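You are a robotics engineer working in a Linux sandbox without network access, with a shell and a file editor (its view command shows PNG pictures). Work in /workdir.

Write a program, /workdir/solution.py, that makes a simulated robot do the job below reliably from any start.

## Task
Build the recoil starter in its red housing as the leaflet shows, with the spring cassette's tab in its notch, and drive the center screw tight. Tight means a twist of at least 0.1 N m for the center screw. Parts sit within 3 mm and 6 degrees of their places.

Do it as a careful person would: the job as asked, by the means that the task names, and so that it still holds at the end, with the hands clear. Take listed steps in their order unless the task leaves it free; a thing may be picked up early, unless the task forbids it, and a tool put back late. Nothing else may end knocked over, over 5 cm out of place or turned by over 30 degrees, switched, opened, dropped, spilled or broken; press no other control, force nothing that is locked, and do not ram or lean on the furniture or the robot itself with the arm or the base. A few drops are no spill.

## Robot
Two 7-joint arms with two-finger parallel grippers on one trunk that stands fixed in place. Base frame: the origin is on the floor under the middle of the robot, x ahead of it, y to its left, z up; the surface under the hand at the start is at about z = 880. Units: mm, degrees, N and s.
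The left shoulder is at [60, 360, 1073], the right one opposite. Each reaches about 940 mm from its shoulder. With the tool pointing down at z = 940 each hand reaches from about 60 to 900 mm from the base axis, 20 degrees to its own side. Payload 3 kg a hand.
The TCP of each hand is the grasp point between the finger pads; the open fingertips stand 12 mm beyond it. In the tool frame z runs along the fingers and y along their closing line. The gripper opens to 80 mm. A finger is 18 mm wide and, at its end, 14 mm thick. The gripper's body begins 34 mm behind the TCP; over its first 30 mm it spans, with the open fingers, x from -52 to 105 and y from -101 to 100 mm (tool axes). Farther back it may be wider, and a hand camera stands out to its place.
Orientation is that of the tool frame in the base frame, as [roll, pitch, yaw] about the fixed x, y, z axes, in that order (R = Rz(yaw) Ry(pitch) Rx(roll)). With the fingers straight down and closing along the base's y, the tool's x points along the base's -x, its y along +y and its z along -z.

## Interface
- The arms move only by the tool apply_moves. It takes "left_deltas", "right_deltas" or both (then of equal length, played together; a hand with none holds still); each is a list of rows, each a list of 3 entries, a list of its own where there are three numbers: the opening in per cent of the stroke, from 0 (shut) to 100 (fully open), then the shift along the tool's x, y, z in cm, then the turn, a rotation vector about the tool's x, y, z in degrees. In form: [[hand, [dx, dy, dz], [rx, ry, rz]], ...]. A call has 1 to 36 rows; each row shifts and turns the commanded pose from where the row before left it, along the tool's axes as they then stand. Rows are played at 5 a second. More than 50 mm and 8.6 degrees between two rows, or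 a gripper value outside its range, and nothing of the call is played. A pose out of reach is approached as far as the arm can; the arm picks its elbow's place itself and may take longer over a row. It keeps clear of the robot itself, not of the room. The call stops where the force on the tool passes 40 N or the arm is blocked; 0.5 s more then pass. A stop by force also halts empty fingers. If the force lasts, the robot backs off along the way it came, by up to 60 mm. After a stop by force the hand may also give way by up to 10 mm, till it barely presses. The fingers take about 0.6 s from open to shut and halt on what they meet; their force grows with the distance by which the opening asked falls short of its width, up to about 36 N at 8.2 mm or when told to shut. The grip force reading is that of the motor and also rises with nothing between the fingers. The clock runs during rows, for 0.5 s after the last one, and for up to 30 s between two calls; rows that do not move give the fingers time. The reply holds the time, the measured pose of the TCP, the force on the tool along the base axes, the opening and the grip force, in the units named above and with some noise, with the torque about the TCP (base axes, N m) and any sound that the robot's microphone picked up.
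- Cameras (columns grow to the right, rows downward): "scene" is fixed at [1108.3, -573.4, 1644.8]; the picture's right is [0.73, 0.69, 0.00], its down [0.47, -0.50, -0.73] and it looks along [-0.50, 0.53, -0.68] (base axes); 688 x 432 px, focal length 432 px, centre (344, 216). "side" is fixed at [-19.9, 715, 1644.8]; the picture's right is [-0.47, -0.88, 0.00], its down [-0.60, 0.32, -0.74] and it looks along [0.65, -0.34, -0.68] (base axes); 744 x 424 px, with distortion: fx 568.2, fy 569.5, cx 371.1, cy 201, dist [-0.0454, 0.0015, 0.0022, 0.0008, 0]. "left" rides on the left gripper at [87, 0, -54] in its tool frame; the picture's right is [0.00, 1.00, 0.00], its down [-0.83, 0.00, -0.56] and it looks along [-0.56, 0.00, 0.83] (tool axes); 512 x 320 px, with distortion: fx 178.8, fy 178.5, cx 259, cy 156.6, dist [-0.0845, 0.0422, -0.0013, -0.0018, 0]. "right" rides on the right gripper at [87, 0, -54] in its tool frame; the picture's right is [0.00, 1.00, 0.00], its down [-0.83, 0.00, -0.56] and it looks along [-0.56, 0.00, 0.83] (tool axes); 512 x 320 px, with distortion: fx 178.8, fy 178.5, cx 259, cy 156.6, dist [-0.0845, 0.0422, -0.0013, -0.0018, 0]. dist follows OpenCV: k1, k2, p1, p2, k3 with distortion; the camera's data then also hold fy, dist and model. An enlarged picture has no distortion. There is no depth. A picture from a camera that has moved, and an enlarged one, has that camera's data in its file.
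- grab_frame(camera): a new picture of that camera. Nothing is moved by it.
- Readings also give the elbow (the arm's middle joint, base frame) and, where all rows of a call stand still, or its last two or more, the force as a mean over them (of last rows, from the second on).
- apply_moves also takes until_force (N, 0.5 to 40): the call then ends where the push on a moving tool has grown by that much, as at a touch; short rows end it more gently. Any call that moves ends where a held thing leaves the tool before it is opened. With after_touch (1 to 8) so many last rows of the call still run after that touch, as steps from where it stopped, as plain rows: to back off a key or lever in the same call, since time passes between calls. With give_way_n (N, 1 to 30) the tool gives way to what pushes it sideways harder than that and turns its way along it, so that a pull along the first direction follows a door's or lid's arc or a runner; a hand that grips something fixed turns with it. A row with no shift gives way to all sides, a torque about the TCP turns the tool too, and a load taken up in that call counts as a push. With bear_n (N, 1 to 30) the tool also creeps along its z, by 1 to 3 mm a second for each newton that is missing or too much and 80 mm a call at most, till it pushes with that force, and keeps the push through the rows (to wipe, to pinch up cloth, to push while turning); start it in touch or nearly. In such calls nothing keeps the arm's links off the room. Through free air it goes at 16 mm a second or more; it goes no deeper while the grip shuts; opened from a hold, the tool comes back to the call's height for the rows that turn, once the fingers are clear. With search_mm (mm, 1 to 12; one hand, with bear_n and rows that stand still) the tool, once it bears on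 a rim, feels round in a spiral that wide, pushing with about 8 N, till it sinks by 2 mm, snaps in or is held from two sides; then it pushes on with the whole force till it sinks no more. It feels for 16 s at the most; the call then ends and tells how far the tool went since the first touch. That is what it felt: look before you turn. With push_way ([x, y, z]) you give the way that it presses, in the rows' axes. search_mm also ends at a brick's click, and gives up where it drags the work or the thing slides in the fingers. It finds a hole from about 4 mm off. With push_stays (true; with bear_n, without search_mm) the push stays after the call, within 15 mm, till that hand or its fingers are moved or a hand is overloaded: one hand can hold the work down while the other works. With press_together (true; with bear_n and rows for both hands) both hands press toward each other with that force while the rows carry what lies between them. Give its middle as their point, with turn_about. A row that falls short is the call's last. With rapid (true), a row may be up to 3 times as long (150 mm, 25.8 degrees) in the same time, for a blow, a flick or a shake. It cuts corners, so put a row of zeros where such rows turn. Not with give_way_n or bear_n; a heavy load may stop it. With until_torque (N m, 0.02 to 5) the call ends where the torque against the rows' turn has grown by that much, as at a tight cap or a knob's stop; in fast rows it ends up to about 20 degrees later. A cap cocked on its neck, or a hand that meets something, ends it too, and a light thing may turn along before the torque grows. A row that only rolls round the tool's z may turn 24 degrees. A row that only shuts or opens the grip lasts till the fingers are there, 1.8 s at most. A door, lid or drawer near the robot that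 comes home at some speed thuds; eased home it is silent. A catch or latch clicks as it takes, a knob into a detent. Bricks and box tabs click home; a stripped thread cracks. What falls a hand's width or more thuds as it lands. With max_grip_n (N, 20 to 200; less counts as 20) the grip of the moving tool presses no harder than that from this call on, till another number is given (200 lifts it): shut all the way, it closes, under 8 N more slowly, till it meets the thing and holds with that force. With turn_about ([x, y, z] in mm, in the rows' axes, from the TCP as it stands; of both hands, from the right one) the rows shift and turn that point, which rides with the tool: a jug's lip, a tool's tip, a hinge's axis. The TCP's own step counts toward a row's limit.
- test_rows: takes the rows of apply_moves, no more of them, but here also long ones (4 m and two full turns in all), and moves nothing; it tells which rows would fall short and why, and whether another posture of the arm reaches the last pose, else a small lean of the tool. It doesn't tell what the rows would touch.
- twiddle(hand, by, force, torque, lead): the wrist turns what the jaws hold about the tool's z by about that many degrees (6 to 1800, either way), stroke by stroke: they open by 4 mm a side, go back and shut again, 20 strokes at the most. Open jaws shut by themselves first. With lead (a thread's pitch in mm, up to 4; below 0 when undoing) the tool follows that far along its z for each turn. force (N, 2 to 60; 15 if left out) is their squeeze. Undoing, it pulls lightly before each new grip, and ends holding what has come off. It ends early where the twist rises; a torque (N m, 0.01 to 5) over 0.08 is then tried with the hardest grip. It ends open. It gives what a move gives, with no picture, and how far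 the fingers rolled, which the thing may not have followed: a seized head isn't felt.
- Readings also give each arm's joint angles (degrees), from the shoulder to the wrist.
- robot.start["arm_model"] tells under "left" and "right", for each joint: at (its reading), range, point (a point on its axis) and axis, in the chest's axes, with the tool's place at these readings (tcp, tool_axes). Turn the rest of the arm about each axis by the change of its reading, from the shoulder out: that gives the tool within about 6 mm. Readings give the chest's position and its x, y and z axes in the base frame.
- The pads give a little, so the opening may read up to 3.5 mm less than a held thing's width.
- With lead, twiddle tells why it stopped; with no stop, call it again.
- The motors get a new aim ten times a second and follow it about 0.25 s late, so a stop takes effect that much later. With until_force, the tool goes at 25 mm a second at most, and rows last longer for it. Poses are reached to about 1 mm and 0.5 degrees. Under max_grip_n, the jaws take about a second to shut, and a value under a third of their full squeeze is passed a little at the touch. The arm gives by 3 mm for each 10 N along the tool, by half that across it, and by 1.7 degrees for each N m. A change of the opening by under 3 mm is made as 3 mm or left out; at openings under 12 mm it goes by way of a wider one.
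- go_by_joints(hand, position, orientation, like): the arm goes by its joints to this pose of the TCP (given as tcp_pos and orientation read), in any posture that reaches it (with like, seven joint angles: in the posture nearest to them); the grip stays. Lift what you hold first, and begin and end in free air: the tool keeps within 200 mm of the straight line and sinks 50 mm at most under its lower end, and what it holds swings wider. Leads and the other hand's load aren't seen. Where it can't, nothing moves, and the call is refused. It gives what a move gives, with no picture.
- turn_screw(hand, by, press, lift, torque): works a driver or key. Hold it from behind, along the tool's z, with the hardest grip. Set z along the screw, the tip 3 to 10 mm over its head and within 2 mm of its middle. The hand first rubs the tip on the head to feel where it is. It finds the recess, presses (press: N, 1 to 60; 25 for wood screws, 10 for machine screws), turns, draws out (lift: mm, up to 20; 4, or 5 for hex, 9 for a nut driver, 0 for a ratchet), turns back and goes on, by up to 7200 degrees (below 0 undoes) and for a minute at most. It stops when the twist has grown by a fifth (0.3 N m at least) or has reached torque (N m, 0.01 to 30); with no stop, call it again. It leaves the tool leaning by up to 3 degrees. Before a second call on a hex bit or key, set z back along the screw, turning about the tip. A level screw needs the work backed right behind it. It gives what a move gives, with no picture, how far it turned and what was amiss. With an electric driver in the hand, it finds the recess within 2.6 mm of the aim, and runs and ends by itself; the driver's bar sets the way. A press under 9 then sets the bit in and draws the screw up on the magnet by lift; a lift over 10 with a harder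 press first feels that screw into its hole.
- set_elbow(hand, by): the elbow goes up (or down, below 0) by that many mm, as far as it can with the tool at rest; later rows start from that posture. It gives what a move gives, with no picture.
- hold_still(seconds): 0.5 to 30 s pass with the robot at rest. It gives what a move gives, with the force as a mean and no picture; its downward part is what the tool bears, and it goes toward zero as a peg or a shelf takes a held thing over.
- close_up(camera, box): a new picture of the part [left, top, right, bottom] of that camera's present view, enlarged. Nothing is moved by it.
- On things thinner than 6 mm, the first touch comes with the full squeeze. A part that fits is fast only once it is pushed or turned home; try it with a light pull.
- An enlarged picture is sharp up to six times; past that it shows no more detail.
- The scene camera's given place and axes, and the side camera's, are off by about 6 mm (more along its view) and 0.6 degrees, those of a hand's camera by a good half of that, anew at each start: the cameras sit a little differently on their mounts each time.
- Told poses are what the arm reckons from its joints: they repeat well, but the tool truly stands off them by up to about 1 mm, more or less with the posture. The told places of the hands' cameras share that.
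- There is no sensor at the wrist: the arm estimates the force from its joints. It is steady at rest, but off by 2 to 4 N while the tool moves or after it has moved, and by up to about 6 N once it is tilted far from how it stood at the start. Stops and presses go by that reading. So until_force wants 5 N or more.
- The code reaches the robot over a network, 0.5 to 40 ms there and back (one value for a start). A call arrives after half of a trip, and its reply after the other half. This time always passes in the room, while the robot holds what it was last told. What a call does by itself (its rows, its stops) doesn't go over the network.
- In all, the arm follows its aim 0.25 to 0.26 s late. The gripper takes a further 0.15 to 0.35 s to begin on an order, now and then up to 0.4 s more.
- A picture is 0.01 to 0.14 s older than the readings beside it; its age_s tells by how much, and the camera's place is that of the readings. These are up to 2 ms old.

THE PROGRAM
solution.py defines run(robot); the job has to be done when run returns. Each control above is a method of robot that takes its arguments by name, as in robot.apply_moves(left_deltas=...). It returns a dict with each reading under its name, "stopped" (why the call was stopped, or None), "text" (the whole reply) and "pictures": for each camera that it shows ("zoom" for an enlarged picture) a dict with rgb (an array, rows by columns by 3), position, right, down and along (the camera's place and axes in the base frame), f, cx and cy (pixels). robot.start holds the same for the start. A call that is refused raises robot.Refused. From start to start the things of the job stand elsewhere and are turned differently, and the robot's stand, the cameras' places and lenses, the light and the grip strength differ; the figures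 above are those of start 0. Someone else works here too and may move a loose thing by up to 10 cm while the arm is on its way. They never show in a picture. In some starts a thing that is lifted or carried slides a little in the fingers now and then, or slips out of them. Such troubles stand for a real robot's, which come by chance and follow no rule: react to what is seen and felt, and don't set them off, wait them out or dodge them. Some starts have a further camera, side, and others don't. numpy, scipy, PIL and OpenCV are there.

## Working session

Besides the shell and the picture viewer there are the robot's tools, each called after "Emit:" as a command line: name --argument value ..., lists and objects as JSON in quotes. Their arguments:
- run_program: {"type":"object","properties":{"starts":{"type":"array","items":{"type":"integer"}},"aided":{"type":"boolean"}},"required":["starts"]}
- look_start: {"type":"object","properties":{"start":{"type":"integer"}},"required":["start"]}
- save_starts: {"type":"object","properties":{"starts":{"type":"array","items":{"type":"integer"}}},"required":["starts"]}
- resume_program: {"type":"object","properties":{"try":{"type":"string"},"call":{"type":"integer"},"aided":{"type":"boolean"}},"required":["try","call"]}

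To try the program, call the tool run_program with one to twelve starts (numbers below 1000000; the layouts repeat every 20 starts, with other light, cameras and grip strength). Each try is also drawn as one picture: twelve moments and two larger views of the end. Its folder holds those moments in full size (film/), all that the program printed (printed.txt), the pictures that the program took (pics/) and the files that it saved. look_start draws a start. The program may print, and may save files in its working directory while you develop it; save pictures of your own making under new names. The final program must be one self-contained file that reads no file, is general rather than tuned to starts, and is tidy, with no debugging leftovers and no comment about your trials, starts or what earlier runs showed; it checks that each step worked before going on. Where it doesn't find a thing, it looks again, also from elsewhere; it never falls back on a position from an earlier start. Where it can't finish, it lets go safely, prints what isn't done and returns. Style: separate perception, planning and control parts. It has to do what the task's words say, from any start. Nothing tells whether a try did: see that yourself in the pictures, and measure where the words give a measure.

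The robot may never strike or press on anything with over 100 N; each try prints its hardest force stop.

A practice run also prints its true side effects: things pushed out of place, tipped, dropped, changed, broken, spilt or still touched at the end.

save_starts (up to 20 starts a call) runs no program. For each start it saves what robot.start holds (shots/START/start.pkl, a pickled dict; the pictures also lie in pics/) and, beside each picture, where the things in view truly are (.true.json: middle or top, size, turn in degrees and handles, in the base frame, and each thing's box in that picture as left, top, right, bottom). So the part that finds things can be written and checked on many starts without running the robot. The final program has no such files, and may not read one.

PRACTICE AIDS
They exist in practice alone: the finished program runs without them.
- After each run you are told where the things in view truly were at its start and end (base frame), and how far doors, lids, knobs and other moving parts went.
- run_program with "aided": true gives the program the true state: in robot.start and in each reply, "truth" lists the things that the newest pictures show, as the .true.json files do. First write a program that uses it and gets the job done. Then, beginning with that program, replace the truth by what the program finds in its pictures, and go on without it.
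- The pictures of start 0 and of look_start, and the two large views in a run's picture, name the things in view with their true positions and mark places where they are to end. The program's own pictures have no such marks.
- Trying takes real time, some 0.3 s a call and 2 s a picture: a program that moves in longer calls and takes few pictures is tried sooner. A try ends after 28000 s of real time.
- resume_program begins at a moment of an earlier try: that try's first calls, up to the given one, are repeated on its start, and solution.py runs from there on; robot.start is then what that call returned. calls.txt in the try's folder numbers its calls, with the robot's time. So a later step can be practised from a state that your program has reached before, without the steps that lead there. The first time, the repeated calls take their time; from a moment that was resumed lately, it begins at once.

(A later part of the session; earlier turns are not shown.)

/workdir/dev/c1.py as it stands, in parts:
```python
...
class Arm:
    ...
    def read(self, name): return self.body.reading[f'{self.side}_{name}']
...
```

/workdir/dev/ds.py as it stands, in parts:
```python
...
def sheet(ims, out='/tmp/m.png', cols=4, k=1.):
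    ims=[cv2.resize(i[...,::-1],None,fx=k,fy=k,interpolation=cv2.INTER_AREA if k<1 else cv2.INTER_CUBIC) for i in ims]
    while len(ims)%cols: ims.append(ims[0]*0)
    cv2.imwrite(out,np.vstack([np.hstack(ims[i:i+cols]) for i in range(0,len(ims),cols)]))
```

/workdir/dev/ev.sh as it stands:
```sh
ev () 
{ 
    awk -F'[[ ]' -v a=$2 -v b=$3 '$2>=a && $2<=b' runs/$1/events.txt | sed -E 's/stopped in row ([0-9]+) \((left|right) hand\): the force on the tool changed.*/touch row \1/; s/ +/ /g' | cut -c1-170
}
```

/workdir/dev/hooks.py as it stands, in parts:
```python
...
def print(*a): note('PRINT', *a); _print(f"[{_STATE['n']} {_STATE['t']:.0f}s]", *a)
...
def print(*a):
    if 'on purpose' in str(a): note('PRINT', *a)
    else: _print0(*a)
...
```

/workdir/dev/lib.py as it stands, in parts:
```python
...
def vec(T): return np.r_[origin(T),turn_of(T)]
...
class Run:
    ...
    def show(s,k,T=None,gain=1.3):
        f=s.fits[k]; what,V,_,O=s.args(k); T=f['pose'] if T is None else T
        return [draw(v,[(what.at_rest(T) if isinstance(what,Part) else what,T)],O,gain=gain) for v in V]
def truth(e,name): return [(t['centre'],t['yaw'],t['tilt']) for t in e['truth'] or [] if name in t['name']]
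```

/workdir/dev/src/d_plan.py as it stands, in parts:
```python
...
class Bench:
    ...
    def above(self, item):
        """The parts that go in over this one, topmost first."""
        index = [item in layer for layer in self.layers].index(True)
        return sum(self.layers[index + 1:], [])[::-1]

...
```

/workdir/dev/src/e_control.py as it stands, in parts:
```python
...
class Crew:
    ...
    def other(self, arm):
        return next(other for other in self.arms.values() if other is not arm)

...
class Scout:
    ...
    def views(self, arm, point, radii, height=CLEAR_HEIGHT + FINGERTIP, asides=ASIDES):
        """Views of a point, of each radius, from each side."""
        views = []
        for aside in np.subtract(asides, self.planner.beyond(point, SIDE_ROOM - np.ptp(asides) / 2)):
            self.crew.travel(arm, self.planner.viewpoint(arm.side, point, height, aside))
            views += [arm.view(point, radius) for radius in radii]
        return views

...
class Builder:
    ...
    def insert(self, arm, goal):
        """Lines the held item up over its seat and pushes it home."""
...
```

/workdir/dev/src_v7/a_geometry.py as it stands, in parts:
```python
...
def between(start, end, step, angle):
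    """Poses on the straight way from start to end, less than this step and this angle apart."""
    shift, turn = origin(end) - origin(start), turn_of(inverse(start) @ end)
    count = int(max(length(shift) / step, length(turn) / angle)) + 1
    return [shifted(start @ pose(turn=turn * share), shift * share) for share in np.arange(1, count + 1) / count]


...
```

```bash
cd /workdir; . dev/ev.sh; ev 051_start120 1233 1450 | grep -v settled | cut -c1-140 | head -56
```

```text
[1233 1782s] DROPPED center screw [([795.0, -82.0, 903.0], 101.0, 180), ([695.0, -248.0, 904.0], -90.0, 0)]
[1233 1782s] PRINT Trying again: (dropped on purpose).
[1239 1787s] #243 track rim follow_board sup 0.88 [769.6, -19.9, 889.4, 0.0, -0.2, 0.3] d [-0.5 0.7 -0.1 -0. -0. -0.2] 0.2s
[1242 1789s] #244 track housing align sup 0.86 [769.8, -20.0, 889.5, -0.0, -0.1, 0.1] d [ 0.4 -0.3 -0. -0.1 0.1 -0.1] 0.5s
[1245 1792s] #245 track housing align sup 0.95 [769.4, -19.9, 889.9, 0.1, -0.2, 0.2] d [-0. -0.1 0.4 0. 0. -0. ] 0.5s
[1245 1792s] #246 track rope reel inspect sup 0.84 [769.5, -20.0, 905.3, -0.1, -0.4, -0.6] d [0. 0. 0. 0. 0. 0.] 0.6s
[1245 1792s] SITS rope reel True [0.2, -0.2, 0.8, -0.1, -0.2, -0.8]
[1248 1795s] #247 track housing align sup 0.87 [769.9, -19.8, 889.5, 0.0, -0.2, 0.2] d [ 0.5 -0. 0. -0. 0. -0. ] 0.6s
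[1251 1797s] #248 track housing align sup 0.92 [769.6, -20.1, 889.8, 0.1, -0.1, 0.2] d [ 0.2 -0.3 0.3 0. 0.1 -0. ] 0.5s
[1251 1797s] #249 track friction plate inspect sup 0.66 [769.4, -19.6, 937.6, 0.3, -1.1, -0.1] d [ 0.2 -0. -0.3 -0.1 -0.5 -0. ] 0.5s
[1251 1797s] SITS friction plate True [0.2, 0.1, 0.1, 0.2, -0.9, 0.0]
[1253 1800s] guess center screw 360 [([935.0, -112.0, 889.0], 42, 0.57), ([1001.0, -46.0, 888.0], 34, 0.56), ([956.0, -95.0, 894.0], 80, 0.4
[1255 1805s] guess center screw 361 [([686.0, 287.0, 881.0], 60, 0.58), ([683.0, 168.0, 871.0], 0, 0.53), ([684.0, 224.0, 886.0], 80, 0.49)]
[1260 1813s] #250 identify center screw examine sup 0.15 [683.3, 264.1, 886.1, 28.9, -52.5, 52.5] d [ -2.4 -22.9 5.2 -4.6 -4.4 -9.9] 5.0s
[1264 1821s] #251 identify center screw examine sup 0.25 [684.2, 164.7, 898.7, 2.0, -108.8, 1.4] d [ 1.2 -3.7 27.2 20. -107.2 -11.5] 5.1s
[1268 1830s] #252 identify center screw examine sup 0.21 [681.7, 222.2, 903.7, -0.3, -109.5, -0.2] d [ -2.6 -1.8 17.6 20.8 -24. -80.7] 5.0s
[1271 1840s] guess center screw 368 [([955.0, -97.0, 872.0], 37, 0.44), ([679.0, -319.0, 898.0], 87, 0.42), ([710.0, -307.0, 897.0], 87, 0.4
[1275 1847s] #253 identify center screw examine sup 0.19 [681.9, -327.8, 888.0, 81.5, -1.4, 158.6] d [ 3.1 -9. -10.4 160.5 -10.5 57. ] 4.6s
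[1279 1855s] #254 identify center screw examine sup 0.21 [680.6, -323.2, 890.2, -90.8, -0.1, -155.2] d [-29.6 -16.2 -6.6 -30.3 98.6 119.5] 4
[1283 1864s] #255 identify center screw examine sup 0.10 [684.4, -264.7, 887.2, 83.0, -1.2, 158.1] d [-26.4 -1.2 -16.5 -33. 91.5 125.9] 4.6s
[1286 1874s] guess center screw 375 [([812.0, 42.0, 882.0], 0, 0.5), ([682.0, 175.0, 899.0], 0, 0.49), ([690.0, 174.0, 904.0], 80, 0.46)] 2.
[1290 1881s] #256 identify center screw examine sup 0.33 [811.0, 42.7, 888.5, 27.9, -7.4, 148.0] d [ -1.2 0.7 6.7 -28. 17.1 -173.6] 4.8s
[1294 1890s] #257 identify center screw examine sup 0.26 [684.2, 164.7, 898.4, -0.9, -107.2, -0.6] d [ 2.6 -10.3 -0.3 -25.9 -104.7 17.8] 4.9
[1298 1898s] #258 identify center screw examine sup 0.19 [688.1, 171.7, 891.4, 80.7, -82.2, 59.7] d [ -1.5 -2.6 -12.2 26.5 -2.2 7.1] 5.1s
[1302 1907s] #259 identify center screw examine sup 0.25 [688.5, 177.7, 890.0, 39.9, -60.2, 58.5] d [ 15.7 3.6 -14.7 -11.9 1.4 -32.7] 5.1s
[1306 1915s] #260 identify center screw examine sup 0.28 [687.0, 206.3, 892.5, -45.0, -59.8, -63.9] d [ -1.1 -9.5 13.2 -52.2 -50.9 -48.8] 5.
[1310 1924s] #261 identify center screw examine sup 0.22 [669.4, 183.1, 892.1, 34.5, -34.6, 84.9] d [-11.9 -17. 12.3 31.3 -39.6 97.2] 5.1s
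[1313 1933s] guess center screw 388 [([762.0, -67.0, 938.0], 80, 0.15), ([689.0, -163.0, 915.0], 0, 0.09), ([705.0, -32.0, 904.0], 0, 0.07)]
[1316 1939s] guess center screw 389 [([678.0, 216.0, 878.0], 0, 0.57), ([658.0, 230.0, 908.0], 58, 0.57), ([666.0, 253.0, 895.0], 0, 0.57)] 
[1320 1944s] #262 identify center screw examine sup 0.27 [666.1, 218.7, 894.1, 101.1, -1.4, 147.4] d [-11.9 2.3 16.4 94.1 11.2 136.7] 5.2s
[1324 1953s] #263 identify center screw examine sup 0.30 [688.4, 263.5, 889.9, 52.9, -67.4, 62.7] d [ 30.8 33.1 -18.3 88.6 -120.9 57.6] 4.8s
[1328 1962s] #264 identify center screw examine sup 0.24 [669.0, 253.4, 891.6, -31.5, -31.8, -85.3] d [ 3.2 0.2 -3.7 -23.3 -43.1 -116.1] 4.7
[1332 1970s] #265 identify center screw examine sup 0.26 [669.6, 253.2, 892.9, -32.5, -32.2, -86.1] d [-10. 15.7 18.9 -29.2 -37.5 -99.9] 4.7
[1336 1978s] #266 identify center screw examine sup 0.30 [670.7, 163.3, 891.0, -58.4, -64.4, -69.1] d [ 10.3 -40.2 -14.2 -91.1 -95.5 -18.7] 
[1340 1987s] #267 identify center screw examine sup 0.24 [687.4, 182.9, 891.6, 34.0, -55.3, 56.7] d [ 9.1 16. 13.6 30. -58.6 64.7] 4.6s
[1343 1997s] guess center screw 402 [([406.0, 211.0, 879.0], 87, 0.62), ([383.0, 297.0, 876.0], 80, 0.22), ([397.0, 149.0, 906.0], 0, 0.15)]
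[1348 2008s] #268 identify center screw examine sup 0.12 [345.4, 219.4, 881.7, -122.9, -0.6, -131.0] d [-60.2 8.2 3.2 -1.8 106.7 140.3] 4.6s
[1351 2017s] guess center screw 405 [([400.0, -83.0, 872.0], 80, 0.22), ([382.0, -28.0, 892.0], 80, 0.18), ([396.0, -313.0, 903.0], 0, 0.17)
[1354 2024s] guess center screw 406 [([653.0, 171.0, 896.0], 38, 0.57), ([653.0, 197.0, 883.0], 41, 0.57), ([653.0, 266.0, 883.0], 38, 0.57)
[1358 2031s] #269 identify center screw examine sup 0.25 [669.3, 185.9, 892.4, 67.2, -58.8, 79.6] d [ 16.3 15.4 -3.2 89. -44.3 2. ] 4.6s
[1362 2039s] #270 identify center screw examine sup 0.26 [671.8, 187.8, 886.5, 0.0, 0.0, 0.0] d [ 18.7 -9.5 3.3 -61.8 5.1 -167.8] 4.6s
[1366 2048s] #271 identify center screw examine sup 0.27 [667.4, 253.4, 890.8, -29.8, -29.8, -86.5] d [ 14.3 -13. 7.6 1.2 0.4 96.3] 4.5s
[1370 2056s] #272 identify center screw examine sup 0.33 [674.3, 262.6, 879.6, 0.0, 0.0, 0.0] d [ 26.5 12.3 -19.5 42.1 -20.3 130.7] 4.5s
[1374 2064s] #273 identify center screw examine sup 0.19 [652.9, 201.2, 902.1, -70.7, -0.4, -164.9] d [ 7.2 -12.1 4.8 65.2 9.6 152.1] 4.6s
[1377 2073s] guess center screw 417 [([710.0, -325.0, 897.0], 83, 0.48), ([782.0, -795.0, 878.0], 76, 0.29), ([726.0, -841.0, 894.0], 80, 0.
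[1381 2078s] #274 identify center screw examine sup 0.26 [681.1, -327.5, 889.2, 88.1, -0.1, 156.8] d [-28.8 -2.6 -8. -14.9 127.3 68.5] 4.5s
[1384 2087s] guess center screw 420 [([770.0, 520.0, 895.0], 42, 0.47), ([796.0, 460.0, 895.0], 43, 0.43), ([669.0, 392.0, 891.0], 50, 0.42)
[1390 2103s] #275 identify center screw examine sup 0.20 [698.6, 433.7, 885.1, 23.2, -77.9, 27.5] d [ 29.5 41.9 -6.2 138.6 -35.2 -69.9] 4.5s
[1394 2111s] #276 identify center screw examine sup 0.29 [652.5, 263.2, 891.8, -93.5, -0.8, -152.9] d [ -38.8 0.2 -6.9 -2.5 -17.3 -100.4] 4.
[1397 2120s] guess center screw 425 [([680.0, -326.0, 892.0], 61, 0.51), ([681.0, -309.0, 891.0], 62, 0.48), ([682.0, -287.0, 892.0], 61, 0.
[1401 2125s] #277 identify center screw examine sup 0.20 [681.9, -327.8, 888.0, 80.8, -1.3, 159.0] d [ 2.1 -2.1 -4.3 137.4 -6.8 88.2] 4.3s
[1405 2133s] #278 identify center screw examine sup 0.23 [681.9, -327.6, 887.9, 81.2, -1.1, 159.1] d [ 0.9 -18.7 -3.4 133.9 -3.4 83.3] 4.5s
[1409 2142s] #279 identify center screw examine sup 0.18 [706.8, -313.7, 879.0, -43.8, -56.3, -66.5] d [ 25.2 -27.1 -13.4 -84.3 -102.7 -38. 
[1413 2150s] #280 identify center screw examine sup 0.14 [684.7, -260.9, 887.5, -79.3, -0.2, -161.3] d [ 3.8 -3.3 -4.8 150.5 -5.7 93. ] 4.7s
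[1417 2158s] #281 identify center screw examine sup 0.22 [683.8, -260.4, 888.9, 76.8, -1.4, 160.7] d [ 3.7 17. -6.4 146.9 -5.7 103.4] 4.4s
[1420 2168s] guess center screw 436 [([596.0, 473.0, 894.0], 54, 0.56), ([618.0, 454.0, 888.0], 44, 0.56), ([556.0, 576.0, 888.0], 53, 0.54)
```

```bash
cd /workdir; grep -n "def respun" -A22 dev/src/c_vision.py; cat > /tmp/t.py <<'EOF'
__name__='x'
exec(open('/workdir/dev/lib.py').read())
R=Run('051_start119')
f=R.fits[180]
for i in f['views']: print(truth(R.views[i],'reel'), truth(R.views[i],'pawl'), truth(R.views[i],'screw'))
for k,g in enumerate(R.fits):
    if g['name']=='rope reel' and k>140: print(k,g['caller'],round(g['support'],2),vec(g['pose']), truth(R.views[g['views'][0]],'reel'))
sheet(R.show(180),cols=2)
EOF
OMP_NUM_THREADS=1 python /tmp/t.py
```

```text
318:def respun(part, views, found, others):
319-    """Checks a fit's spin, which only small features may show, against all others."""
320-    if not part.period:
321-        return found
322-    shape, pivot = part.at_rest(found.pose), np.asarray(part.mark[1], float)
323-    frames = found.pose @ pose(pivot) @ spun(np.arange(9, part.period - 8, 1.5)) @ pose(-pivot)
324-    start = frames[np.argmax(sum(likeness(shape, frames, view, 0.8) for view in views))]
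325-    start, _ = climb(shape, start[None], views, [1.5, 1.5, 1.5, 0, 0, 3], rounds=4, crowd=200)
326-    other = refine(shape, views, start, others, (2, 2, 0.5, 4))
327-    gain = np.mean([np.diff(likeness(shape, np.stack([found.pose, other.pose]), view, 0.8)) for view in views])
328-    return other if other.support + gain > found.support + 0.03 else found
329-
330-
331-def unspun(part, frame):
332-    """Of a round part's equivalent poses, the one with its x uppermost, or ahead when it is upright."""
333-    if part.period:
334-        return frame
335-    return frame @ spun(azimuth((UP if 20 < tilt_of(frame) < 160 else X) @ frame[:3, :3]))
336-
337-
338-def awry(part, frame):
339-    """By how many degrees the part is off all ways in which it rests on a level top."""
340-    return min(angle_between(UP @ unspun(part, frame)[:3, :3], rest) for rest in part.rests)
[([769.0, -20.0, 917.0], -91.0, 0)] [([766.0, -1.0, 927.0], 91.0, 0), ([771.0, -39.0, 927.0], -91.0, 0)] [([694.0, -248.0, 904.0], -90.0, 0)]
[([769.0, -20.0, 917.0], -91.0, 0)] [([766.0, -1.0, 927.0], 91.0, 0), ([771.0, -39.0, 927.0], -91.0, 0)] [([770.0, -132.0, 893.0], -138.0, 78), ([694.0, -248.0, 904.0], -90.0, 0)]
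[([769.0, -20.0, 917.0], -91.0, 0)] [([766.0, -1.0, 927.0], 91.0, 0), ([771.0, -39.0, 927.0], -91.0, 0)] [([770.0, -132.0, 893.0], -138.0, 78), ([694.0, -248.0, 904.0], -90.0, 0)]
[([769.0, -20.0, 917.0], -91.0, 0)] [([766.0, -1.0, 927.0], 91.0, 0), ([771.0, -39.0, 927.0], -91.0, 0)] [([770.0, -132.0, 893.0], -138.0, 78), ([694.0, -248.0, 904.0], -90.0, 0)]
145 refit_base 0.78 [767.35 -21.05 904.69  -0.43  -0.13 177.89] [([769.0, -20.0, 917.0], -91.0, 0)]
149 refit_base 0.78 [767.2  -20.96 904.68  -0.31  -0.28 177.86] [([769.0, -20.0, 917.0], -91.0, 0)]
161 inspect 0.86 [769.19 -20.54 904.64  -0.48  -0.61 176.5 ] [([769.0, -20.0, 917.0], -91.0, 0)]
170 inspect 0.87 [769.15 -20.6  904.59  -0.36  -0.58 176.48] [([769.0, -20.0, 917.0], -91.0, 0)]
180 inspect 0.85 [769.15 -20.63 904.61  -0.36  -0.68 176.39] [([769.0, -20.0, 917.0], -91.0, 0)]
```

View /tmp/m.png

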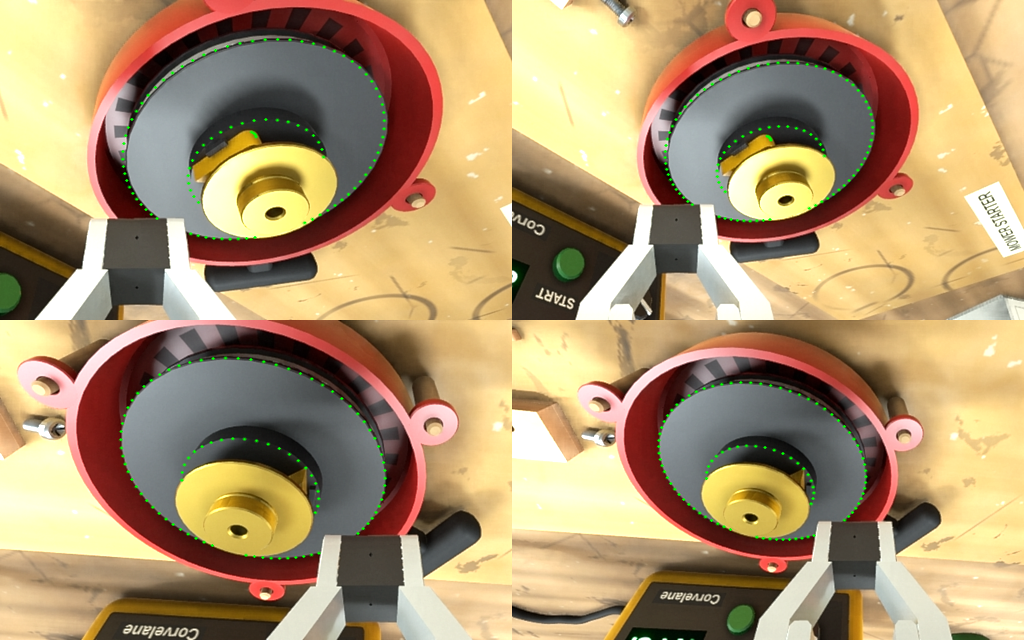

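```bash
cd /workdir; cat > /tmp/ed.py <<'EOF'
import sys; sys.path.insert(0,'/workdir/dev')
from edit import *
between('d', '''        covered = ([self.cassette] if''', '''    def above(self, item):''', '''        covers = {self.cassette: [self.reel], self.reel: self.pawls, **dict.fromkeys(self.layers[2], [self.plate])}
        covered = [item for item, others in covers.items() if all(other.seated for other in others)]
        return [item for item in self.steps if item.seated and item not in covered]

''')
EOF
python /tmp/ed.py; cat dev/src/*.py | awk '{l=length($0); if(l>120)a++; if(l>130)b++; if(l>140)c++} END{print a,b,c}'; cat -n dev/src/a_geometry.py
```

```text
40 13 1
     1	"""Builds the recoil starter in its housing and drives the center screw tight.
     2	
     3	The file has five parts: geometry, the models of the parts and of the hand,
     4	perception, planning and control.  Units are mm, degrees, N and N m; a pose is
     5	a 4 x 4 matrix, in the base frame unless its name says otherwise.
     6	"""
     7	import itertools
     8	from contextlib import suppress
     9	from dataclasses import dataclass, field, replace
    10	from functools import cache, partial, reduce
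    11	
    12	import cv2
    13	import numpy as np
    14	from scipy.spatial.transform import Rotation
    15	
    16	# ---------------------------------------------------------------------------
    17	# Geometry
    18	# ---------------------------------------------------------------------------
    19	
    20	X, Y, UP = np.eye(3)
    21	inverse = np.linalg.inv
    22	
    23	
    24	def length(vectors):
    25	    return np.sqrt(np.einsum('...i,...i', vectors, vectors))
    26	
    27	
    28	def unit(vectors):
    29	    return vectors / (length(vectors)[..., None] + 1e-12)
    30	
    31	
    32	def wrapped(angle, middle=0.0):
    33	    """The same angle, within half a turn of the middle."""
    34	    return (angle - middle + 180) % 360 - 180 + middle
    35	
    36	
    37	def heading(angle):
    38	    """The level unit vector, or vectors, at this azimuth."""
    39	    angle = np.radians(angle)
    40	    return np.stack([np.cos(angle), np.sin(angle), 0 * angle], -1)
    41	
    42	
    43	def azimuth(vector):
    44	    return np.degrees(np.arctan2(vector[..., 1], vector[..., 0]))
    45	
    46	
    47	def angle_between(a, b):
    48	    return np.degrees(np.arccos(np.clip(np.sum(unit(a) * unit(b), -1), -1, 1)))
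    49	
    50	
    51	def pose(position=(0, 0, 0), turn=(0, 0, 0)):
    52	    """The pose, or poses, with this position and rotation vector."""
    53	    position, turn = np.broadcast_arrays(np.asarray(position, float), np.asarray(turn, float))
    54	    result = np.tile(np.eye(4), position.shape[:-1] + (1, 1))
    55	    result[..., :3, :3] = Rotation.from_rotvec(np.radians(turn)).as_matrix()
    56	    result[..., :3, 3] = position
    57	    return result
    58	
    59	
    60	def spun(angle):
    61	    """A turn, or turns, about z."""
    62	    return pose(turn=np.multiply.outer(angle, UP))
    63	
    64	
    65	def origin(frame):
    66	    return frame[..., :3, 3]
    67	
    68	
    69	def axis(frame):
    70	    return frame[..., :3, 2]
    71	
    72	
    73	def turn_of(frame):
    74	    return Rotation.from_matrix(frame[..., :3, :3]).as_rotvec(degrees=True)
    75	
    76	
    77	def tilt_of(frame):
    78	    return angle_between(axis(frame), UP)
    79	
    80	
    81	def placed(frame, points):
    82	    """Points given in a frame, in the frame's parent."""
    83	    return np.asarray(points) @ np.swapaxes(frame[..., :3, :3], -1, -2) + origin(frame)[..., None, :]
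    84	
    85	
    86	def point_in(frame, point):
    87	    return frame[..., :3, :3] @ np.asarray(point, float) + origin(frame)
    88	
    89	
    90	def shifted(frame, shift):
    91	    return pose(shift) @ frame
    92	
    93	
    94	def moved_to(frame, position):
    95	    return shifted(frame, np.asarray(position, float) - origin(frame))
    96	
    97	
    98	def turned(frame, turn, pivot):
    99	    """The frame after a turn, given in its parent's axes, about the pivot."""
   100	    return pose(pivot, turn) @ shifted(frame, -np.asarray(pivot, float))
   101	
   102	
   103	def swing(start, end):
   104	    """The shortest rotation vector that takes one direction to another."""
   105	    return unit(np.cross(start, end) + 1e-9 * X) * angle_between(start, end)[..., None]
   106	
   107	
   108	def levelled(frame, pivot=(0, 0, 0)):
   109	    """The frame set upright about one of its own points."""
   110	    return turned(frame, swing(axis(frame), UP), point_in(frame, pivot))
   111	
   112	
   113	def difference(a, b):
   114	    """The distance and the angle between two poses."""
   115	    return length(origin(a) - origin(b)), length(turn_of(inverse(a) @ b))
   116	
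   117	
   118	def between(start, end, step, angle):
   119	    """Poses on the straight way from start to end, less than this step and this angle apart."""
   120	    shift, turn = origin(end) - origin(start), turn_of(inverse(start) @ end)
   121	    count = int(max(length(shift) / step, length(turn) / angle)) + 1
   122	    return [shifted(start @ pose(turn=turn * share), shift * share) for share in np.arange(1, count + 1) / count]
   123	
   124	
   125	def pointing_down(position, yaw=0.0, lean=0.0):
   126	    """A tool pose; at yaw 0 the camera is on the -x side, and a lean lowers the camera."""
   127	    return pose(position, np.multiply.outer(yaw, UP)) @ pose(turn=(180 - lean) * Y)
   128	
   129	
   130	class Solid:
   131	    """An outline in the xy plane, drawn out along z from low to high."""
   132	
   133	    def __init__(self, low, high, centre, reach):
   134	        self.low, self.high, self.centre, self.reach = low, high, np.asarray(centre, float), reach
   135	
   136	    def inset(self, xy):
   137	        """How far inside the outline the points lie."""
   138	        raise NotImplementedError
   139	
   140	    def depth(self, points):
   141	        """How far inside the solid the points lie; below 0 outside."""
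   142	        z = points[..., 2]
   143	        return np.minimum(self.inset(points[..., :2]), np.minimum(z - self.low, self.high - z))
   144	
   145	    def hides(self, points, eye):
   146	        """Which of the points the solid hides from the eye."""
   147	        rays = eye - points
   148	        climb = np.where(np.abs(rays[:, 2]) < 1e-6, 1e-6, rays[:, 2])
   149	        slab = np.sort(([self.low, self.high] - points[:, 2:]) / climb[:, None], axis=1)
   150	        run = length(rays[:, :2]) + 1e-6
   151	        nearest = np.sum((self.centre - points[:, :2]) * rays[:, :2], axis=1) / run ** 2
   152	        enter = np.maximum(np.maximum(slab[:, 0], nearest - self.reach / run), 0)
   153	        leave = np.minimum(np.minimum(slab[:, 1], nearest + self.reach / run), 1)
   154	        shares = np.linspace(enter, leave, 20, axis=1)[..., None]
   155	        return (enter < leave) & (self.depth(points[:, None] + shares * rays[:, None]).max(1) > 0.1)
   156	
   157	
   158	class Round(Solid):
   159	    """A cylinder, or with a bore a tube."""
   160	
   161	    def __init__(self, radius, low, high, bore=0.0, centre=(0, 0)):
   162	        super().__init__(low, high, centre, radius)
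   163	        self.radius, self.bore = radius, bore
   164	
   165	    def inset(self, xy):
   166	        away = length(xy - self.centre)
   167	        return np.minimum(self.radius - away, away - self.bore) if self.bore else self.radius - away
   168	
   169	
   170	class Prism(Solid):
   171	    """A convex prism with its corners in order, either way round."""
   172	
   173	    def __init__(self, corners, low, high):
   174	        self.corners = np.array(corners, float)
   175	        centre = self.corners.mean(0)
   176	        super().__init__(low, high, centre, length(self.corners - centre).max())
   177	        sides = np.roll(self.corners, -1, 0) - self.corners
   178	        self.normals = unit(sides[:, ::-1] * [1, -1])
   179	        self.normals *= np.sign(np.sum((self.corners - centre) * self.normals, 1))[:, None]
   180	
   181	    def inset(self, xy):
   182	        return reduce(np.minimum, (corner @ normal - xy @ normal for corner, normal in zip(self.corners, self.normals)))
   183	
   184	
   185	def box(x, y, z):
   186	    """A prism from its spans along the three axes."""
   187	    return Prism([(x[0], y[0]), (x[1], y[0]), (x[1], y[1]), (x[0], y[1])], *z)
   188	
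   189	
   190	def circle(radius, z, count, faces=(1, 1), centre=(0, 0), arc=(0, 360)):
   191	    """Edge samples on a circle.
   192	
   193	    A sample is its point, its tangent and the normals of the two faces that
   194	    meet there.  The faces are given as: outward (1), inward (-1) or no wall
   195	    (0), and upward (1) or downward (-1).
   196	    """
   197	    outward = heading(arc[0] + (np.arange(count) + 0.5) / count * (arc[1] - arc[0]))
   198	    points = outward * radius + [*centre, z]
   199	    return np.stack([points, np.cross(UP, outward), faces[0] * outward, faces[1] * UP + 0 * outward], 1)
   200	
   201	
   202	def line(start, end, count, first=UP, second=UP):
   203	    """Edge samples on a straight edge between faces with these normals."""
   204	    start, end = np.array(start, float), np.array(end, float)
   205	    points = start + (np.arange(count)[:, None] + 1) / (count + 1) * (end - start)
   206	    return np.stack(np.broadcast_arrays(points, unit(end - start), first, second), 1)
   207	
   208	
   209	def outline(prism, z, side, spacing, sides=None):
   210	    """Edge samples round a prism's upper (1) or lower (-1) face."""
   211	    ends = np.roll(prism.corners, -1, 0)
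   212	    return np.vstack([line([*prism.corners[k], z], [*ends[k], z],
   213	                           max(1, round(length(ends[k] - prism.corners[k]) / spacing)),
   214	                           [*prism.normals[k], 0], side * UP)
   215	                      for k in sides or range(len(ends))])
   216	
   217	
   218	def upright(prism, corner, count):
   219	    """Edge samples along one corner of a prism."""
   220	    xy = prism.corners[corner]
   221	    return line([*xy, prism.low], [*xy, prism.high], count,
   222	                [*prism.normals[corner - 1], 0], [*prism.normals[corner], 0])
   223	
   224	
   225	class Shape:
   226	    """A rigid thing: its solids, its sharp edges and the cylinders whose flanks show."""
   227	
   228	    def __init__(self, solids, edges=(), flanks=()):
   229	        self.solids, self.flanks = solids, flanks
   230	        self.edges = np.vstack([np.zeros((0, 4, 3)), *edges])
   231	        lows = np.min([[*(s.centre - s.reach), s.low] for s in solids], 0)
   232	        highs = np.max([[*(s.centre + s.reach), s.high] for s in solids], 0)
   233	        cloud = np.random.default_rng(0).uniform(lows, highs, (20000, 3))
   234	        depths = self.depth(cloud)
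   235	        self.core, self.hull = cloud[depths > 0.5][:30], cloud[(depths > -0.3) & (depths < 0.3)][:500]
   236	        self.middle = (self.hull.min(0) + self.hull.max(0)) / 2
   237	        self.radius = length(self.hull - self.middle).max()
   238	
   239	    def depth(self, points):
   240	        return np.max([solid.depth(points) for solid in self.solids], 0)
   241	
   242	    def hides(self, points, eye):
   243	        return np.any([solid.hides(points, eye) for solid in self.solids], 0)
   244	
   245	    def contours(self, eyes, stride=1):
   246	        """For each eye: points and tangents of all contours, and which of them face it."""
   247	        edges = self.edges[::stride]
   248	        points, tangents = (np.broadcast_to(edges[:, k], (len(eyes), len(edges), 3)) for k in (0, 1))
   249	        facing = np.maximum(*(eyes @ edges[:, k].T - np.sum(edges[:, 0] * edges[:, k], 1) for k in (2, 3))) > 1
   250	        pieces = [(points, tangents, facing)]
   251	        for solid, count in self.flanks:
   252	            away = eyes[:, :2] - solid.centre
   253	            spread = np.degrees(np.arccos(np.minimum(solid.radius / length(away), 1)))
   254	            heights = np.linspace(solid.low, solid.high, max(1, count // stride) + 2)[1:-1, None] * UP
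   255	            for sign in (-1, 1):
   256	                flank = (heading(azimuth(away) + sign * spread) * solid.radius + [*solid.centre, 0])[:, None] + heights
   257	                pieces.append((flank, UP + 0 * flank, (spread[:, None] + 0 * flank[..., 0]) > 60))
   258	        return tuple(np.concatenate(piece, 1) for piece in zip(*pieces))
   259	
   260	
   261	def lowest(shape, frame):
   262	    return placed(frame, shape.hull)[..., 2].min(-1)
   263	
   264	
   265	def gaps(points, things, floor=-np.inf):
   266	    """How far each point stays from the things and from the floor; 10 at most."""
   267	    flat = points.reshape(-1, 3)
   268	    result = np.minimum(flat[:, 2] - floor, 10)
   269	    spread = length(flat - flat[0]).max()
   270	    for shape, frame in things:
   271	        back = inverse(frame)
   272	        solids = [solid for solid in shape.solids if solid.depth(point_in(back, flat[0])) > -spread - 10]
   273	        local = placed(back, flat) if solids else None
   274	        for solid in solids:
   275	            near = np.nonzero((local[:, 2] < solid.high + 10) & (local[:, 2] > solid.low - 10))[0]
   276	            result[near] = np.minimum(result[near], -solid.depth(local[near]))
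   277	    return result.reshape(points.shape[:-1])
```

```bash
cd /workdir; cat -n dev/src/b_models.py
```

```text
     1	
     2	
     3	# ---------------------------------------------------------------------------
     4	# Models of the hand and of the parts
     5	# ---------------------------------------------------------------------------
     6	
     7	FINGERTIP = 12.0
     8	FULL_OPENING = 80.0
     9	GENTLE_GRIP, FULL_GRIP = 20, 200
    10	CAMERA_PLACE = (87, 0, -54)  # roughly, in the tool frame
    11	FINGER_AXES = pose(turn=np.full(3, 120 / np.sqrt(3)))  # has its z along the tool's x
    12	
    13	
    14	def finger_shape(opening):
    15	    """Both fingers at an opening, as the hand camera sees them, in FINGER_AXES."""
    16	    solids, edges = [], []
    17	    for side in (-1, 1):
    18	        def at(x, outward, z):
    19	            return side * (opening / 2 + outward), z, x
    20	
    21	        for corners in ([(0, -5.3), (0, 9.8), (14.2, 9.8), (14.2, -5.3)], [(8.2, -5.3), (15, -5.3), (36, -34), (20, -34)]):
    22	            solids.append(Prism([at(0, *corner)[:2] for corner in corners], -8.6, 8.6))
    23	        for start, end, count in (((8.7, 9.39, -5.37), (8.7, 9.39, 8), 12),
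    24	                                  ((8.7, 14.32, -5.37), (8.7, 14.28, 8), 8),
    25	                                  ((8.7, 2, 9.67), (8.7, 13, 9.89), 10),
    26	                                  ((8.7, 1.5, -5.37), (8.7, 7.5, -5.37), 6),
    27	                                  ((8.7, 8.01, -5.37), (-8.7, 8.01, -5.37), 10),
    28	                                  ((-8.7, 1, -5.39), (-8.7, 7, -5.47), 8)):
    29	            edges.append(line(at(*start), at(*end), count))
    30	    return Shape(solids, edges)
    31	
    32	
    33	def lattice(*values):
    34	    return np.array(list(itertools.product(*values)), float)
    35	
    36	
    37	def finger_points(opening):
    38	    """Points all over both fingers, in the tool frame."""
    39	    layers = [(7, 0, 12, FINGERTIP), *((8.7, 0, 14, z) for z in (10, 5, 0, -5)),
    40	              (9.4, 9, 19, -10), (10, 11, 24, -15), (10.5, 14, 29, -21), (11, 18, 34, -28)]
    41	    one = np.vstack([lattice(np.linspace(-half, half, 5), np.linspace(inner, outer, 3), (z,))
    42	                     for half, inner, outer, z in layers]) + Y * opening / 2
    43	    return np.vstack([one, one * [1, -1, 1]])
    44	
    45	
    46	PALM = Shape([box((-52, 52), (-100, 100), (-95, -34)), box((52, 105), (-30, 30), (-80, -38)), Round(60, -220, -95)])
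    47	PALM_POINTS = np.vstack([lattice(np.linspace(-52, 52, 7), np.linspace(-100, 100, 11), (-34,)),
    48	                         lattice((70, 88, 105), (-30, 0, 30), (-40,)),
    49	                         lattice((-54, 54), np.linspace(-100, 100, 7), (-44, -54, -64, -76, -90)),
    50	                         lattice((0,), (-100, 100), (-49, -64)),
    51	                         lattice((-60, 0, 60), (-60, 0, 60), (-110, -160, -210))])
    52	
    53	
    54	EARS = {angle: heading(angle)[:2] * 81.9 for angle in (0, 120, 240)}
    55	PULL_HANDLE = heading(60) * 105 + heading(150) * np.linspace(-25, 25, 9)[:, None] + 20 * UP
    56	WALL = Round(74.9, 5, 33.9, 71.2)
    57	
    58	
    59	def rim_shape():
    60	    """What shows of the housing, whatever is in it."""
    61	    solids, edges = [WALL], [circle(74.9, 33.9, 60), circle(71.2, 33.9, 60, (-1, 1))]
    62	    for angle, centre in EARS.items():
    63	        solids += [Round(9.9, 30, 33.75, centre=centre), Round(3.5, 0, 38, centre=centre)]
    64	        edges.append(circle(9.9, 33.75, 14, centre=centre, arc=(angle - 100, angle + 100)))
    65	    return Shape(solids, edges)
    66	
    67	
    68	RIM = rim_shape()
    69	
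    70	
    71	def housing_shape():
    72	    """The origin is under the post, on the board; the notch faces -x."""
    73	    post = Round(7.9, 5, 47)
    74	    pull = Prism((heading(60) * [[98], [113], [113], [98]] + heading(150) * [[-35], [-35], [35], [35]])[:, :2], 5, 32)
    75	    solids = [*RIM.solids, Round(74.9, 0, 5), Round(32.5, 5, 8.85, 28.6), post, Round(5, 46, 51.8), pull]
    76	    edges = [RIM.edges, circle(4.3, 52.15, 16), circle(3.05, 52.15, 12, (-1, 1)),
    77	             circle(28.56, 8.85, 24, (-1, 1), arc=(-165, 165)), circle(32.5, 8.85, 24, arc=(-165, 165))]
    78	    for angle in range(0, 360, 15):
    79	        edges += [line(*(heading(angle + side) * [[41.96], [64.91]] + 5.45 * UP), 2) for side in (-3.24, 3.24)]
    80	        edges += [circle(radius, 5.45, 1, (0, 1), arc=(angle - 1, angle + 1)) for radius in (41.96, 64.91)]
    81	    return Shape(solids, edges, [(post, 8)])
    82	
    83	
    84	def cassette_shape():
    85	    """The tab points along -x."""
    86	    case, tab = Round(27.9, 0, 9.4, 8.6), box((-37.4, -26), (-4.85, 4.85), (0, 7.8))
    87	    edges = [circle(27.87, 9.7, 40), circle(27.87, 0, 30, (1, -1)), circle(25.16, 10.1, 50, (0, 1)),
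    88	             circle(10.07, 10.1, 20, (0, 1)), circle(9.8, 0, 20, (0, -1)), upright(tab, 0, 3), upright(tab, 3, 3),
    89	             outline(tab, tab.high, 1, 1.2, (0, 2, 3)), outline(tab, tab.low, -1, 1.2, (0, 2, 3))]
    90	    return Shape([case, tab], edges, [(case, 4)])
    91	
    92	
    93	PAWL_HOLE = np.array([8.16, 18.92])
    94	
    95	
    96	def reel_shape():
    97	    ribs = [box(side * np.array(x), side * np.array(y), (22.75, 26.8))
    98	            for side in (-1, 1) for x, y in (((-1, 9.2), (-26.8, -24.6)), ((7, 12), (-13.3, -11.1)))]
    99	    solids = [Round(57.9, 0, 13.3, 8.3), Round(28.9, 13.3, 22.75, 8.3), *ribs]
   100	    edges = [circle(57.9, 13.3, 80), circle(28.9, 22.75, 40), circle(8.32, 22.75, 20, (-1, 1))]
   101	    return Shape(solids, edges + [circle(3.64, 22.75, 20, (-1, 1), side * PAWL_HOLE) for side in (-1, 1)])
   102	
   103	
   104	def collar_shape():
   105	    tube = Round(11.44, 0, 9.3, 8.59)
   106	    edges = [circle(10.94, 9.67, 32), circle(9.13, 9.67, 28, (-1, 1)), circle(11.44, 0.3, 32, (1, -1)), circle(8.59, 0.3, 24, (-1, -1))]
   107	    return Shape([tube], edges, [(tube, 6)])
   108	
   109	
   110	def pawl_shape(with_pin):
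   111	    """The origin is where the pin leaves the body; the blade points along x."""
   112	    heel, pin = Round(4.6, 0, 9.05), Round(3.5, -6.75, 0)
   113	    blade = Prism([(0, -4.6), (24.95, -4.35), (19, 3.5), (0, 4.6)], 0, 9.05)
   114	    edges = [upright(blade, 1, 6), upright(blade, 2, 4)]
   115	    for z, side in ((0, -1), (9.05, 1)):
   116	        edges += [circle(4.6, z, 10, (1, side), arc=(90, 270)), outline(blade, z, side, 1.9, (0, 1, 2))]
   117	    if with_pin:
   118	        return Shape([heel, blade, pin], edges + [circle(3.5, -6.75, 14, (1, -1))], [(heel, 6), (pin, 6)])
   119	    return Shape([heel, blade], edges, [(heel, 6)])
   120	
   121	
   122	def plate_shape():
   123	    hub = Round(12.9, 2.5, 10.4, 3.9)
   124	    edges = [circle(26.4, 2.5, 48, (0, 1)), circle(27, 1.9, 40, (1, 0)), circle(27, 0.3, 40, (1, -1)),
   125	             circle(12.4, 11, 32, (0, 1)), circle(13, 10.4, 24, (1, 0)), circle(3.95, 11, 16, (-1, 1))]
   126	    return Shape([Round(26.8, 0, 2), hub], edges, [(hub, 4)])
   127	
   128	
   129	def screw_shape(with_shank):
   130	    """The origin is at the tip."""
   131	    head, shank = Round(5.38, 13.7, 17.3), Round(2.9, 0, 13.7)
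   132	    edges = [circle(4.39, 17.8, 24), circle(5.38, 13.7, 24, (1, -1))]
   133	    if with_shank:
   134	        return Shape([head, shank], edges + [circle(2.5, 0.1, 14, (1, -1))], [(head, 4), (shank, 10)])
   135	    return Shape([head], edges, [(head, 4)])
   136	
   137	
   138	def driver_shape():
   139	    """The origin is at the tip; z runs up the shaft."""
   140	    flanks = [(Round(2.9, 4, 14.7), 10), (Round(2.7, 14.7, 100), 16), (Round(12.5, 106, 124), 8),
   141	              (Round(15.3, 138, 146), 2), (Round(16.1, 156, 194), 14)]
   142	    solids = [Round(2.4, 0.8, 100), Round(11.8, 101, 205), Round(15.3, 140, 200)]
   143	    edges = [circle(1, 0.6, 6, (1, -1)), circle(2.6, 14.75, 8, (1, 0)), circle(12.1, 125.6, 20, (1, 0)), circle(15.9, 191.3, 24, (1, 0))]
   144	    return Shape(solids, edges, flanks)
   145	
   146	
   147	BOARD_THICKNESS = 9.0
   148	# The board that the housing is pegged to, the rack and the screwdriver's rails on it, and the table, in the housing's frame.
   149	BOARD = Shape([box((-112, 112), (-345, 345), (-BOARD_THICKNESS, 0))])
   150	RACKS = Shape([box((-18.5, 18.5), (-270.5, -129.5), (0, 13)),
   151	               box((-94, -91), (-204, -133), (0, 4.5)), box((-57, -54), (-204, -133), (0, 4.5))])
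   152	TABLE = Shape([box((-700, 700), (-1200, 1200), (-60, -BOARD_THICKNESS))])
   153	# A hand also keeps from under the housing's ears, and from beyond the board's ends, where tall things may stand.
   154	KEEP_OUT = Shape([*(Round(10, 0, 34, centre=centre) for centre in EARS.values()),
   155	                  *(box((-200, 200), span, (20, 400)) for span in ((405, 600), (-600, -405)))])
   156	# What is pushed about on the reel must not get over the gap round it.
   157	REEL_GAP = Shape([Round(72, 5, 60, 56)])
   158	
   159	
   160	# Colours are judged against the fingers' white, by the logarithms of red over
   161	# green, of green over blue and of green itself.
   162	
   163	def red(redness, yellowness, lightness):
   164	    return redness > 0.45
   165	
   166	
   167	def green(redness, yellowness, lightness):
   168	    return (redness < -0.15) & (yellowness > 0.12)
   169	
   170	
   171	def yellow(redness, yellowness, lightness):
   172	    return (yellowness > 0.27 + 1.05 * redness) & (redness > -0.06) & (redness < 0.5)
   173	
   174	
   175	def deep_yellow(redness, yellowness, lightness):
   176	    """Counts more, the deeper it is than the wood in a glare."""
   177	    return yellow(redness, yellowness, lightness) * np.clip((yellowness - 1.05 * redness - 0.2) / 0.4, 0, 1)
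   178	
   179	
   180	def grey(redness, yellowness, lightness):
   181	    return (np.abs(redness) < 0.13) & (np.abs(yellowness) < 0.16)
   182	
   183	
   184	def silver(redness, yellowness, lightness):
   185	    return grey(redness, yellowness, lightness) & (lightness > -0.6)
   186	
   187	
   188	def cool_grey(redness, yellowness, lightness):
   189	    """Counts more, the cooler it is than the wood in a glare."""
   190	    return grey(redness, yellowness, lightness) * (lightness > -1) * np.exp(-10 * np.maximum(redness + yellowness, 0))
   191	
   192	
   193	def ivory(redness, yellowness, lightness):
   194	    return (redness > -0.03) & (redness < 0.16) & (yellowness > -0.02) & (yellowness < 0.22) & (lightness > -0.75)
   195	
   196	
   197	def bright_ivory(redness, yellowness, lightness):
   198	    """Counts more, the lighter it is than black plastic in a glare."""
   199	    return ivory(redness, yellowness, lightness) * np.exp(4 * np.minimum(lightness, 0))
   200	
   201	
   202	def steel(redness, yellowness, lightness):
   203	    return (np.abs(redness) < 0.16) & (yellowness < 0.16)
   204	
   205	
   206	def black(redness, yellowness, lightness):
   207	    """Counts less where it glares."""
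   208	    return steel(redness, yellowness, lightness) * np.clip(-lightness / 0.5, 0, 1)
   209	
   210	
   211	def bright_steel(redness, yellowness, lightness):
   212	    """Counts more, the lighter and bluer it is than black plastic."""
   213	    return steel(redness, yellowness, lightness) * np.exp(np.minimum(lightness - 3 * yellowness, 0))
   214	
   215	
   216	def handle_colours(*tones):
   217	    return green(*tones) | grey(*tones)
   218	
   219	
   220	@dataclass(eq=False)
   221	class Jaw:
   222	    """A way to pinch a part."""
   223	    point: tuple        # between the pads
   224	    direction: tuple    # of closing; None is any across the part's axis
   225	    width: float
   226	    lean: float = 180   # how far the tool may lean from that axis
   227	    cost: float = 0     # if it holds less well than another
   228	
   229	
   230	@dataclass(eq=False)
   231	class Part:
   232	    """A kind of thing, and what the program knows about it."""
   233	    name: str
   234	    shape: Shape
   235	    colour: object
   236	    period: float        # it is the same after this turn about z; 0 if it is round
   237	    rests: list          # its own directions that may point up when it lies about
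   238	    jaws: list = ()
   239	    entry: float = 0     # how far it slides in its fit until it is seated
   240	    standing: Shape = None  # what shows of it when it stands upright, if that needs a hole
   241	    mark: tuple = None   # colour, middle and radius of the patch by which it is spotted from afar
   242	
   243	    def __post_init__(self):
   244	        self.mark = self.mark or (self.colour, self.shape.middle, self.shape.radius)
   245	
   246	    @property
   247	    def grip(self):
   248	        """A small part would shoot out of a hard grip if it slipped."""
   249	        return GENTLE_GRIP if self.shape.radius < 30 else FULL_GRIP
   250	
   251	    @property
   252	    def bare_rests(self):
   253	        """The rests that need no hole."""
   254	        return self.rests[1:] if self.standing else self.rests
   255	
   256	    def at_rest(self, frame):
   257	        """What shows of the part when it rests in this pose."""
   258	        return self.standing if self.standing and tilt_of(frame) < 10 else self.shape
   259	
   260	
   261	HOUSING = Part('housing', housing_shape(), red, 360, [UP], mark=(red, (0, 0, 20), 75))
   262	CASSETTE = Part('spring cassette', cassette_shape(), steel, 360, [UP, -UP],
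   263	                [Jaw((0, 0, 8), None, 56), Jaw((0, 0, 1.5), None, 56, cost=4)], 47, mark=(bright_steel, (0, 0, 8), 25))
   264	REEL = Part('rope reel', reel_shape(), black, 180, [UP], [Jaw((0, 0, 20.5), None, 57.8)], 37)
   265	COLLAR = Part('friction collar', collar_shape(), ivory, 0, [UP, X],
   266	              [Jaw((0, 0, 8), None, 22.9), Jaw((10, 0, 4.8), UP, 9.6)], 14, mark=(bright_ivory, (0, 0, 4.7), 12))
   267	PAWL = Part('pawl', pawl_shape(True), yellow, 360, [UP, Y, -Y, -UP],
   268	            [Jaw((10.2, -2.1, 7), heading(-10), 30, 30), Jaw((14, 0, 4.5), UP, 9.1), Jaw((0, 0, -4.5), None, 7),
   269	             Jaw((14, 0, 8), Y, 8.6, cost=8)], 8,
   270	            pawl_shape(False), mark=(deep_yellow, (9, 0, 4), 10))
   271	PLATE = Part('friction plate', plate_shape(), yellow, 0, [UP, -UP],
   272	             [Jaw((0, 0, 9), None, 25.8), Jaw((0, 0, 1), None, 53.8, cost=4)], 4, mark=(deep_yellow, (0, 0, 5), 27))
   273	SCREW = Part('center screw', screw_shape(True), silver, 0, [UP, X + 0.17 * UP, -UP],
   274	             [Jaw((0, 0, 16), None, 10.8), Jaw((0, 0, 4), None, 6)], 8, screw_shape(False), mark=(cool_grey, (0, 0, 15), 6))
   275	DRIVER = Part('screwdriver', driver_shape(), handle_colours, 0, [X + 0.05 * UP], [Jaw((0, 0, 168), None, 32.5)],
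   276	              mark=(green, (0, 0, 113), 12))
   277	
   278	DRIVING_JAW = Jaw((0, 0, 168), None, 32.5, 50)
   279	
   280	FLANGE_TOP = 28.3
   281	PLATE_TOP = 10.9
   282	HEAD_UNDERSIDE, HEAD_TOP = 13.7, 17.8
   283	PITCH = 1.0
```

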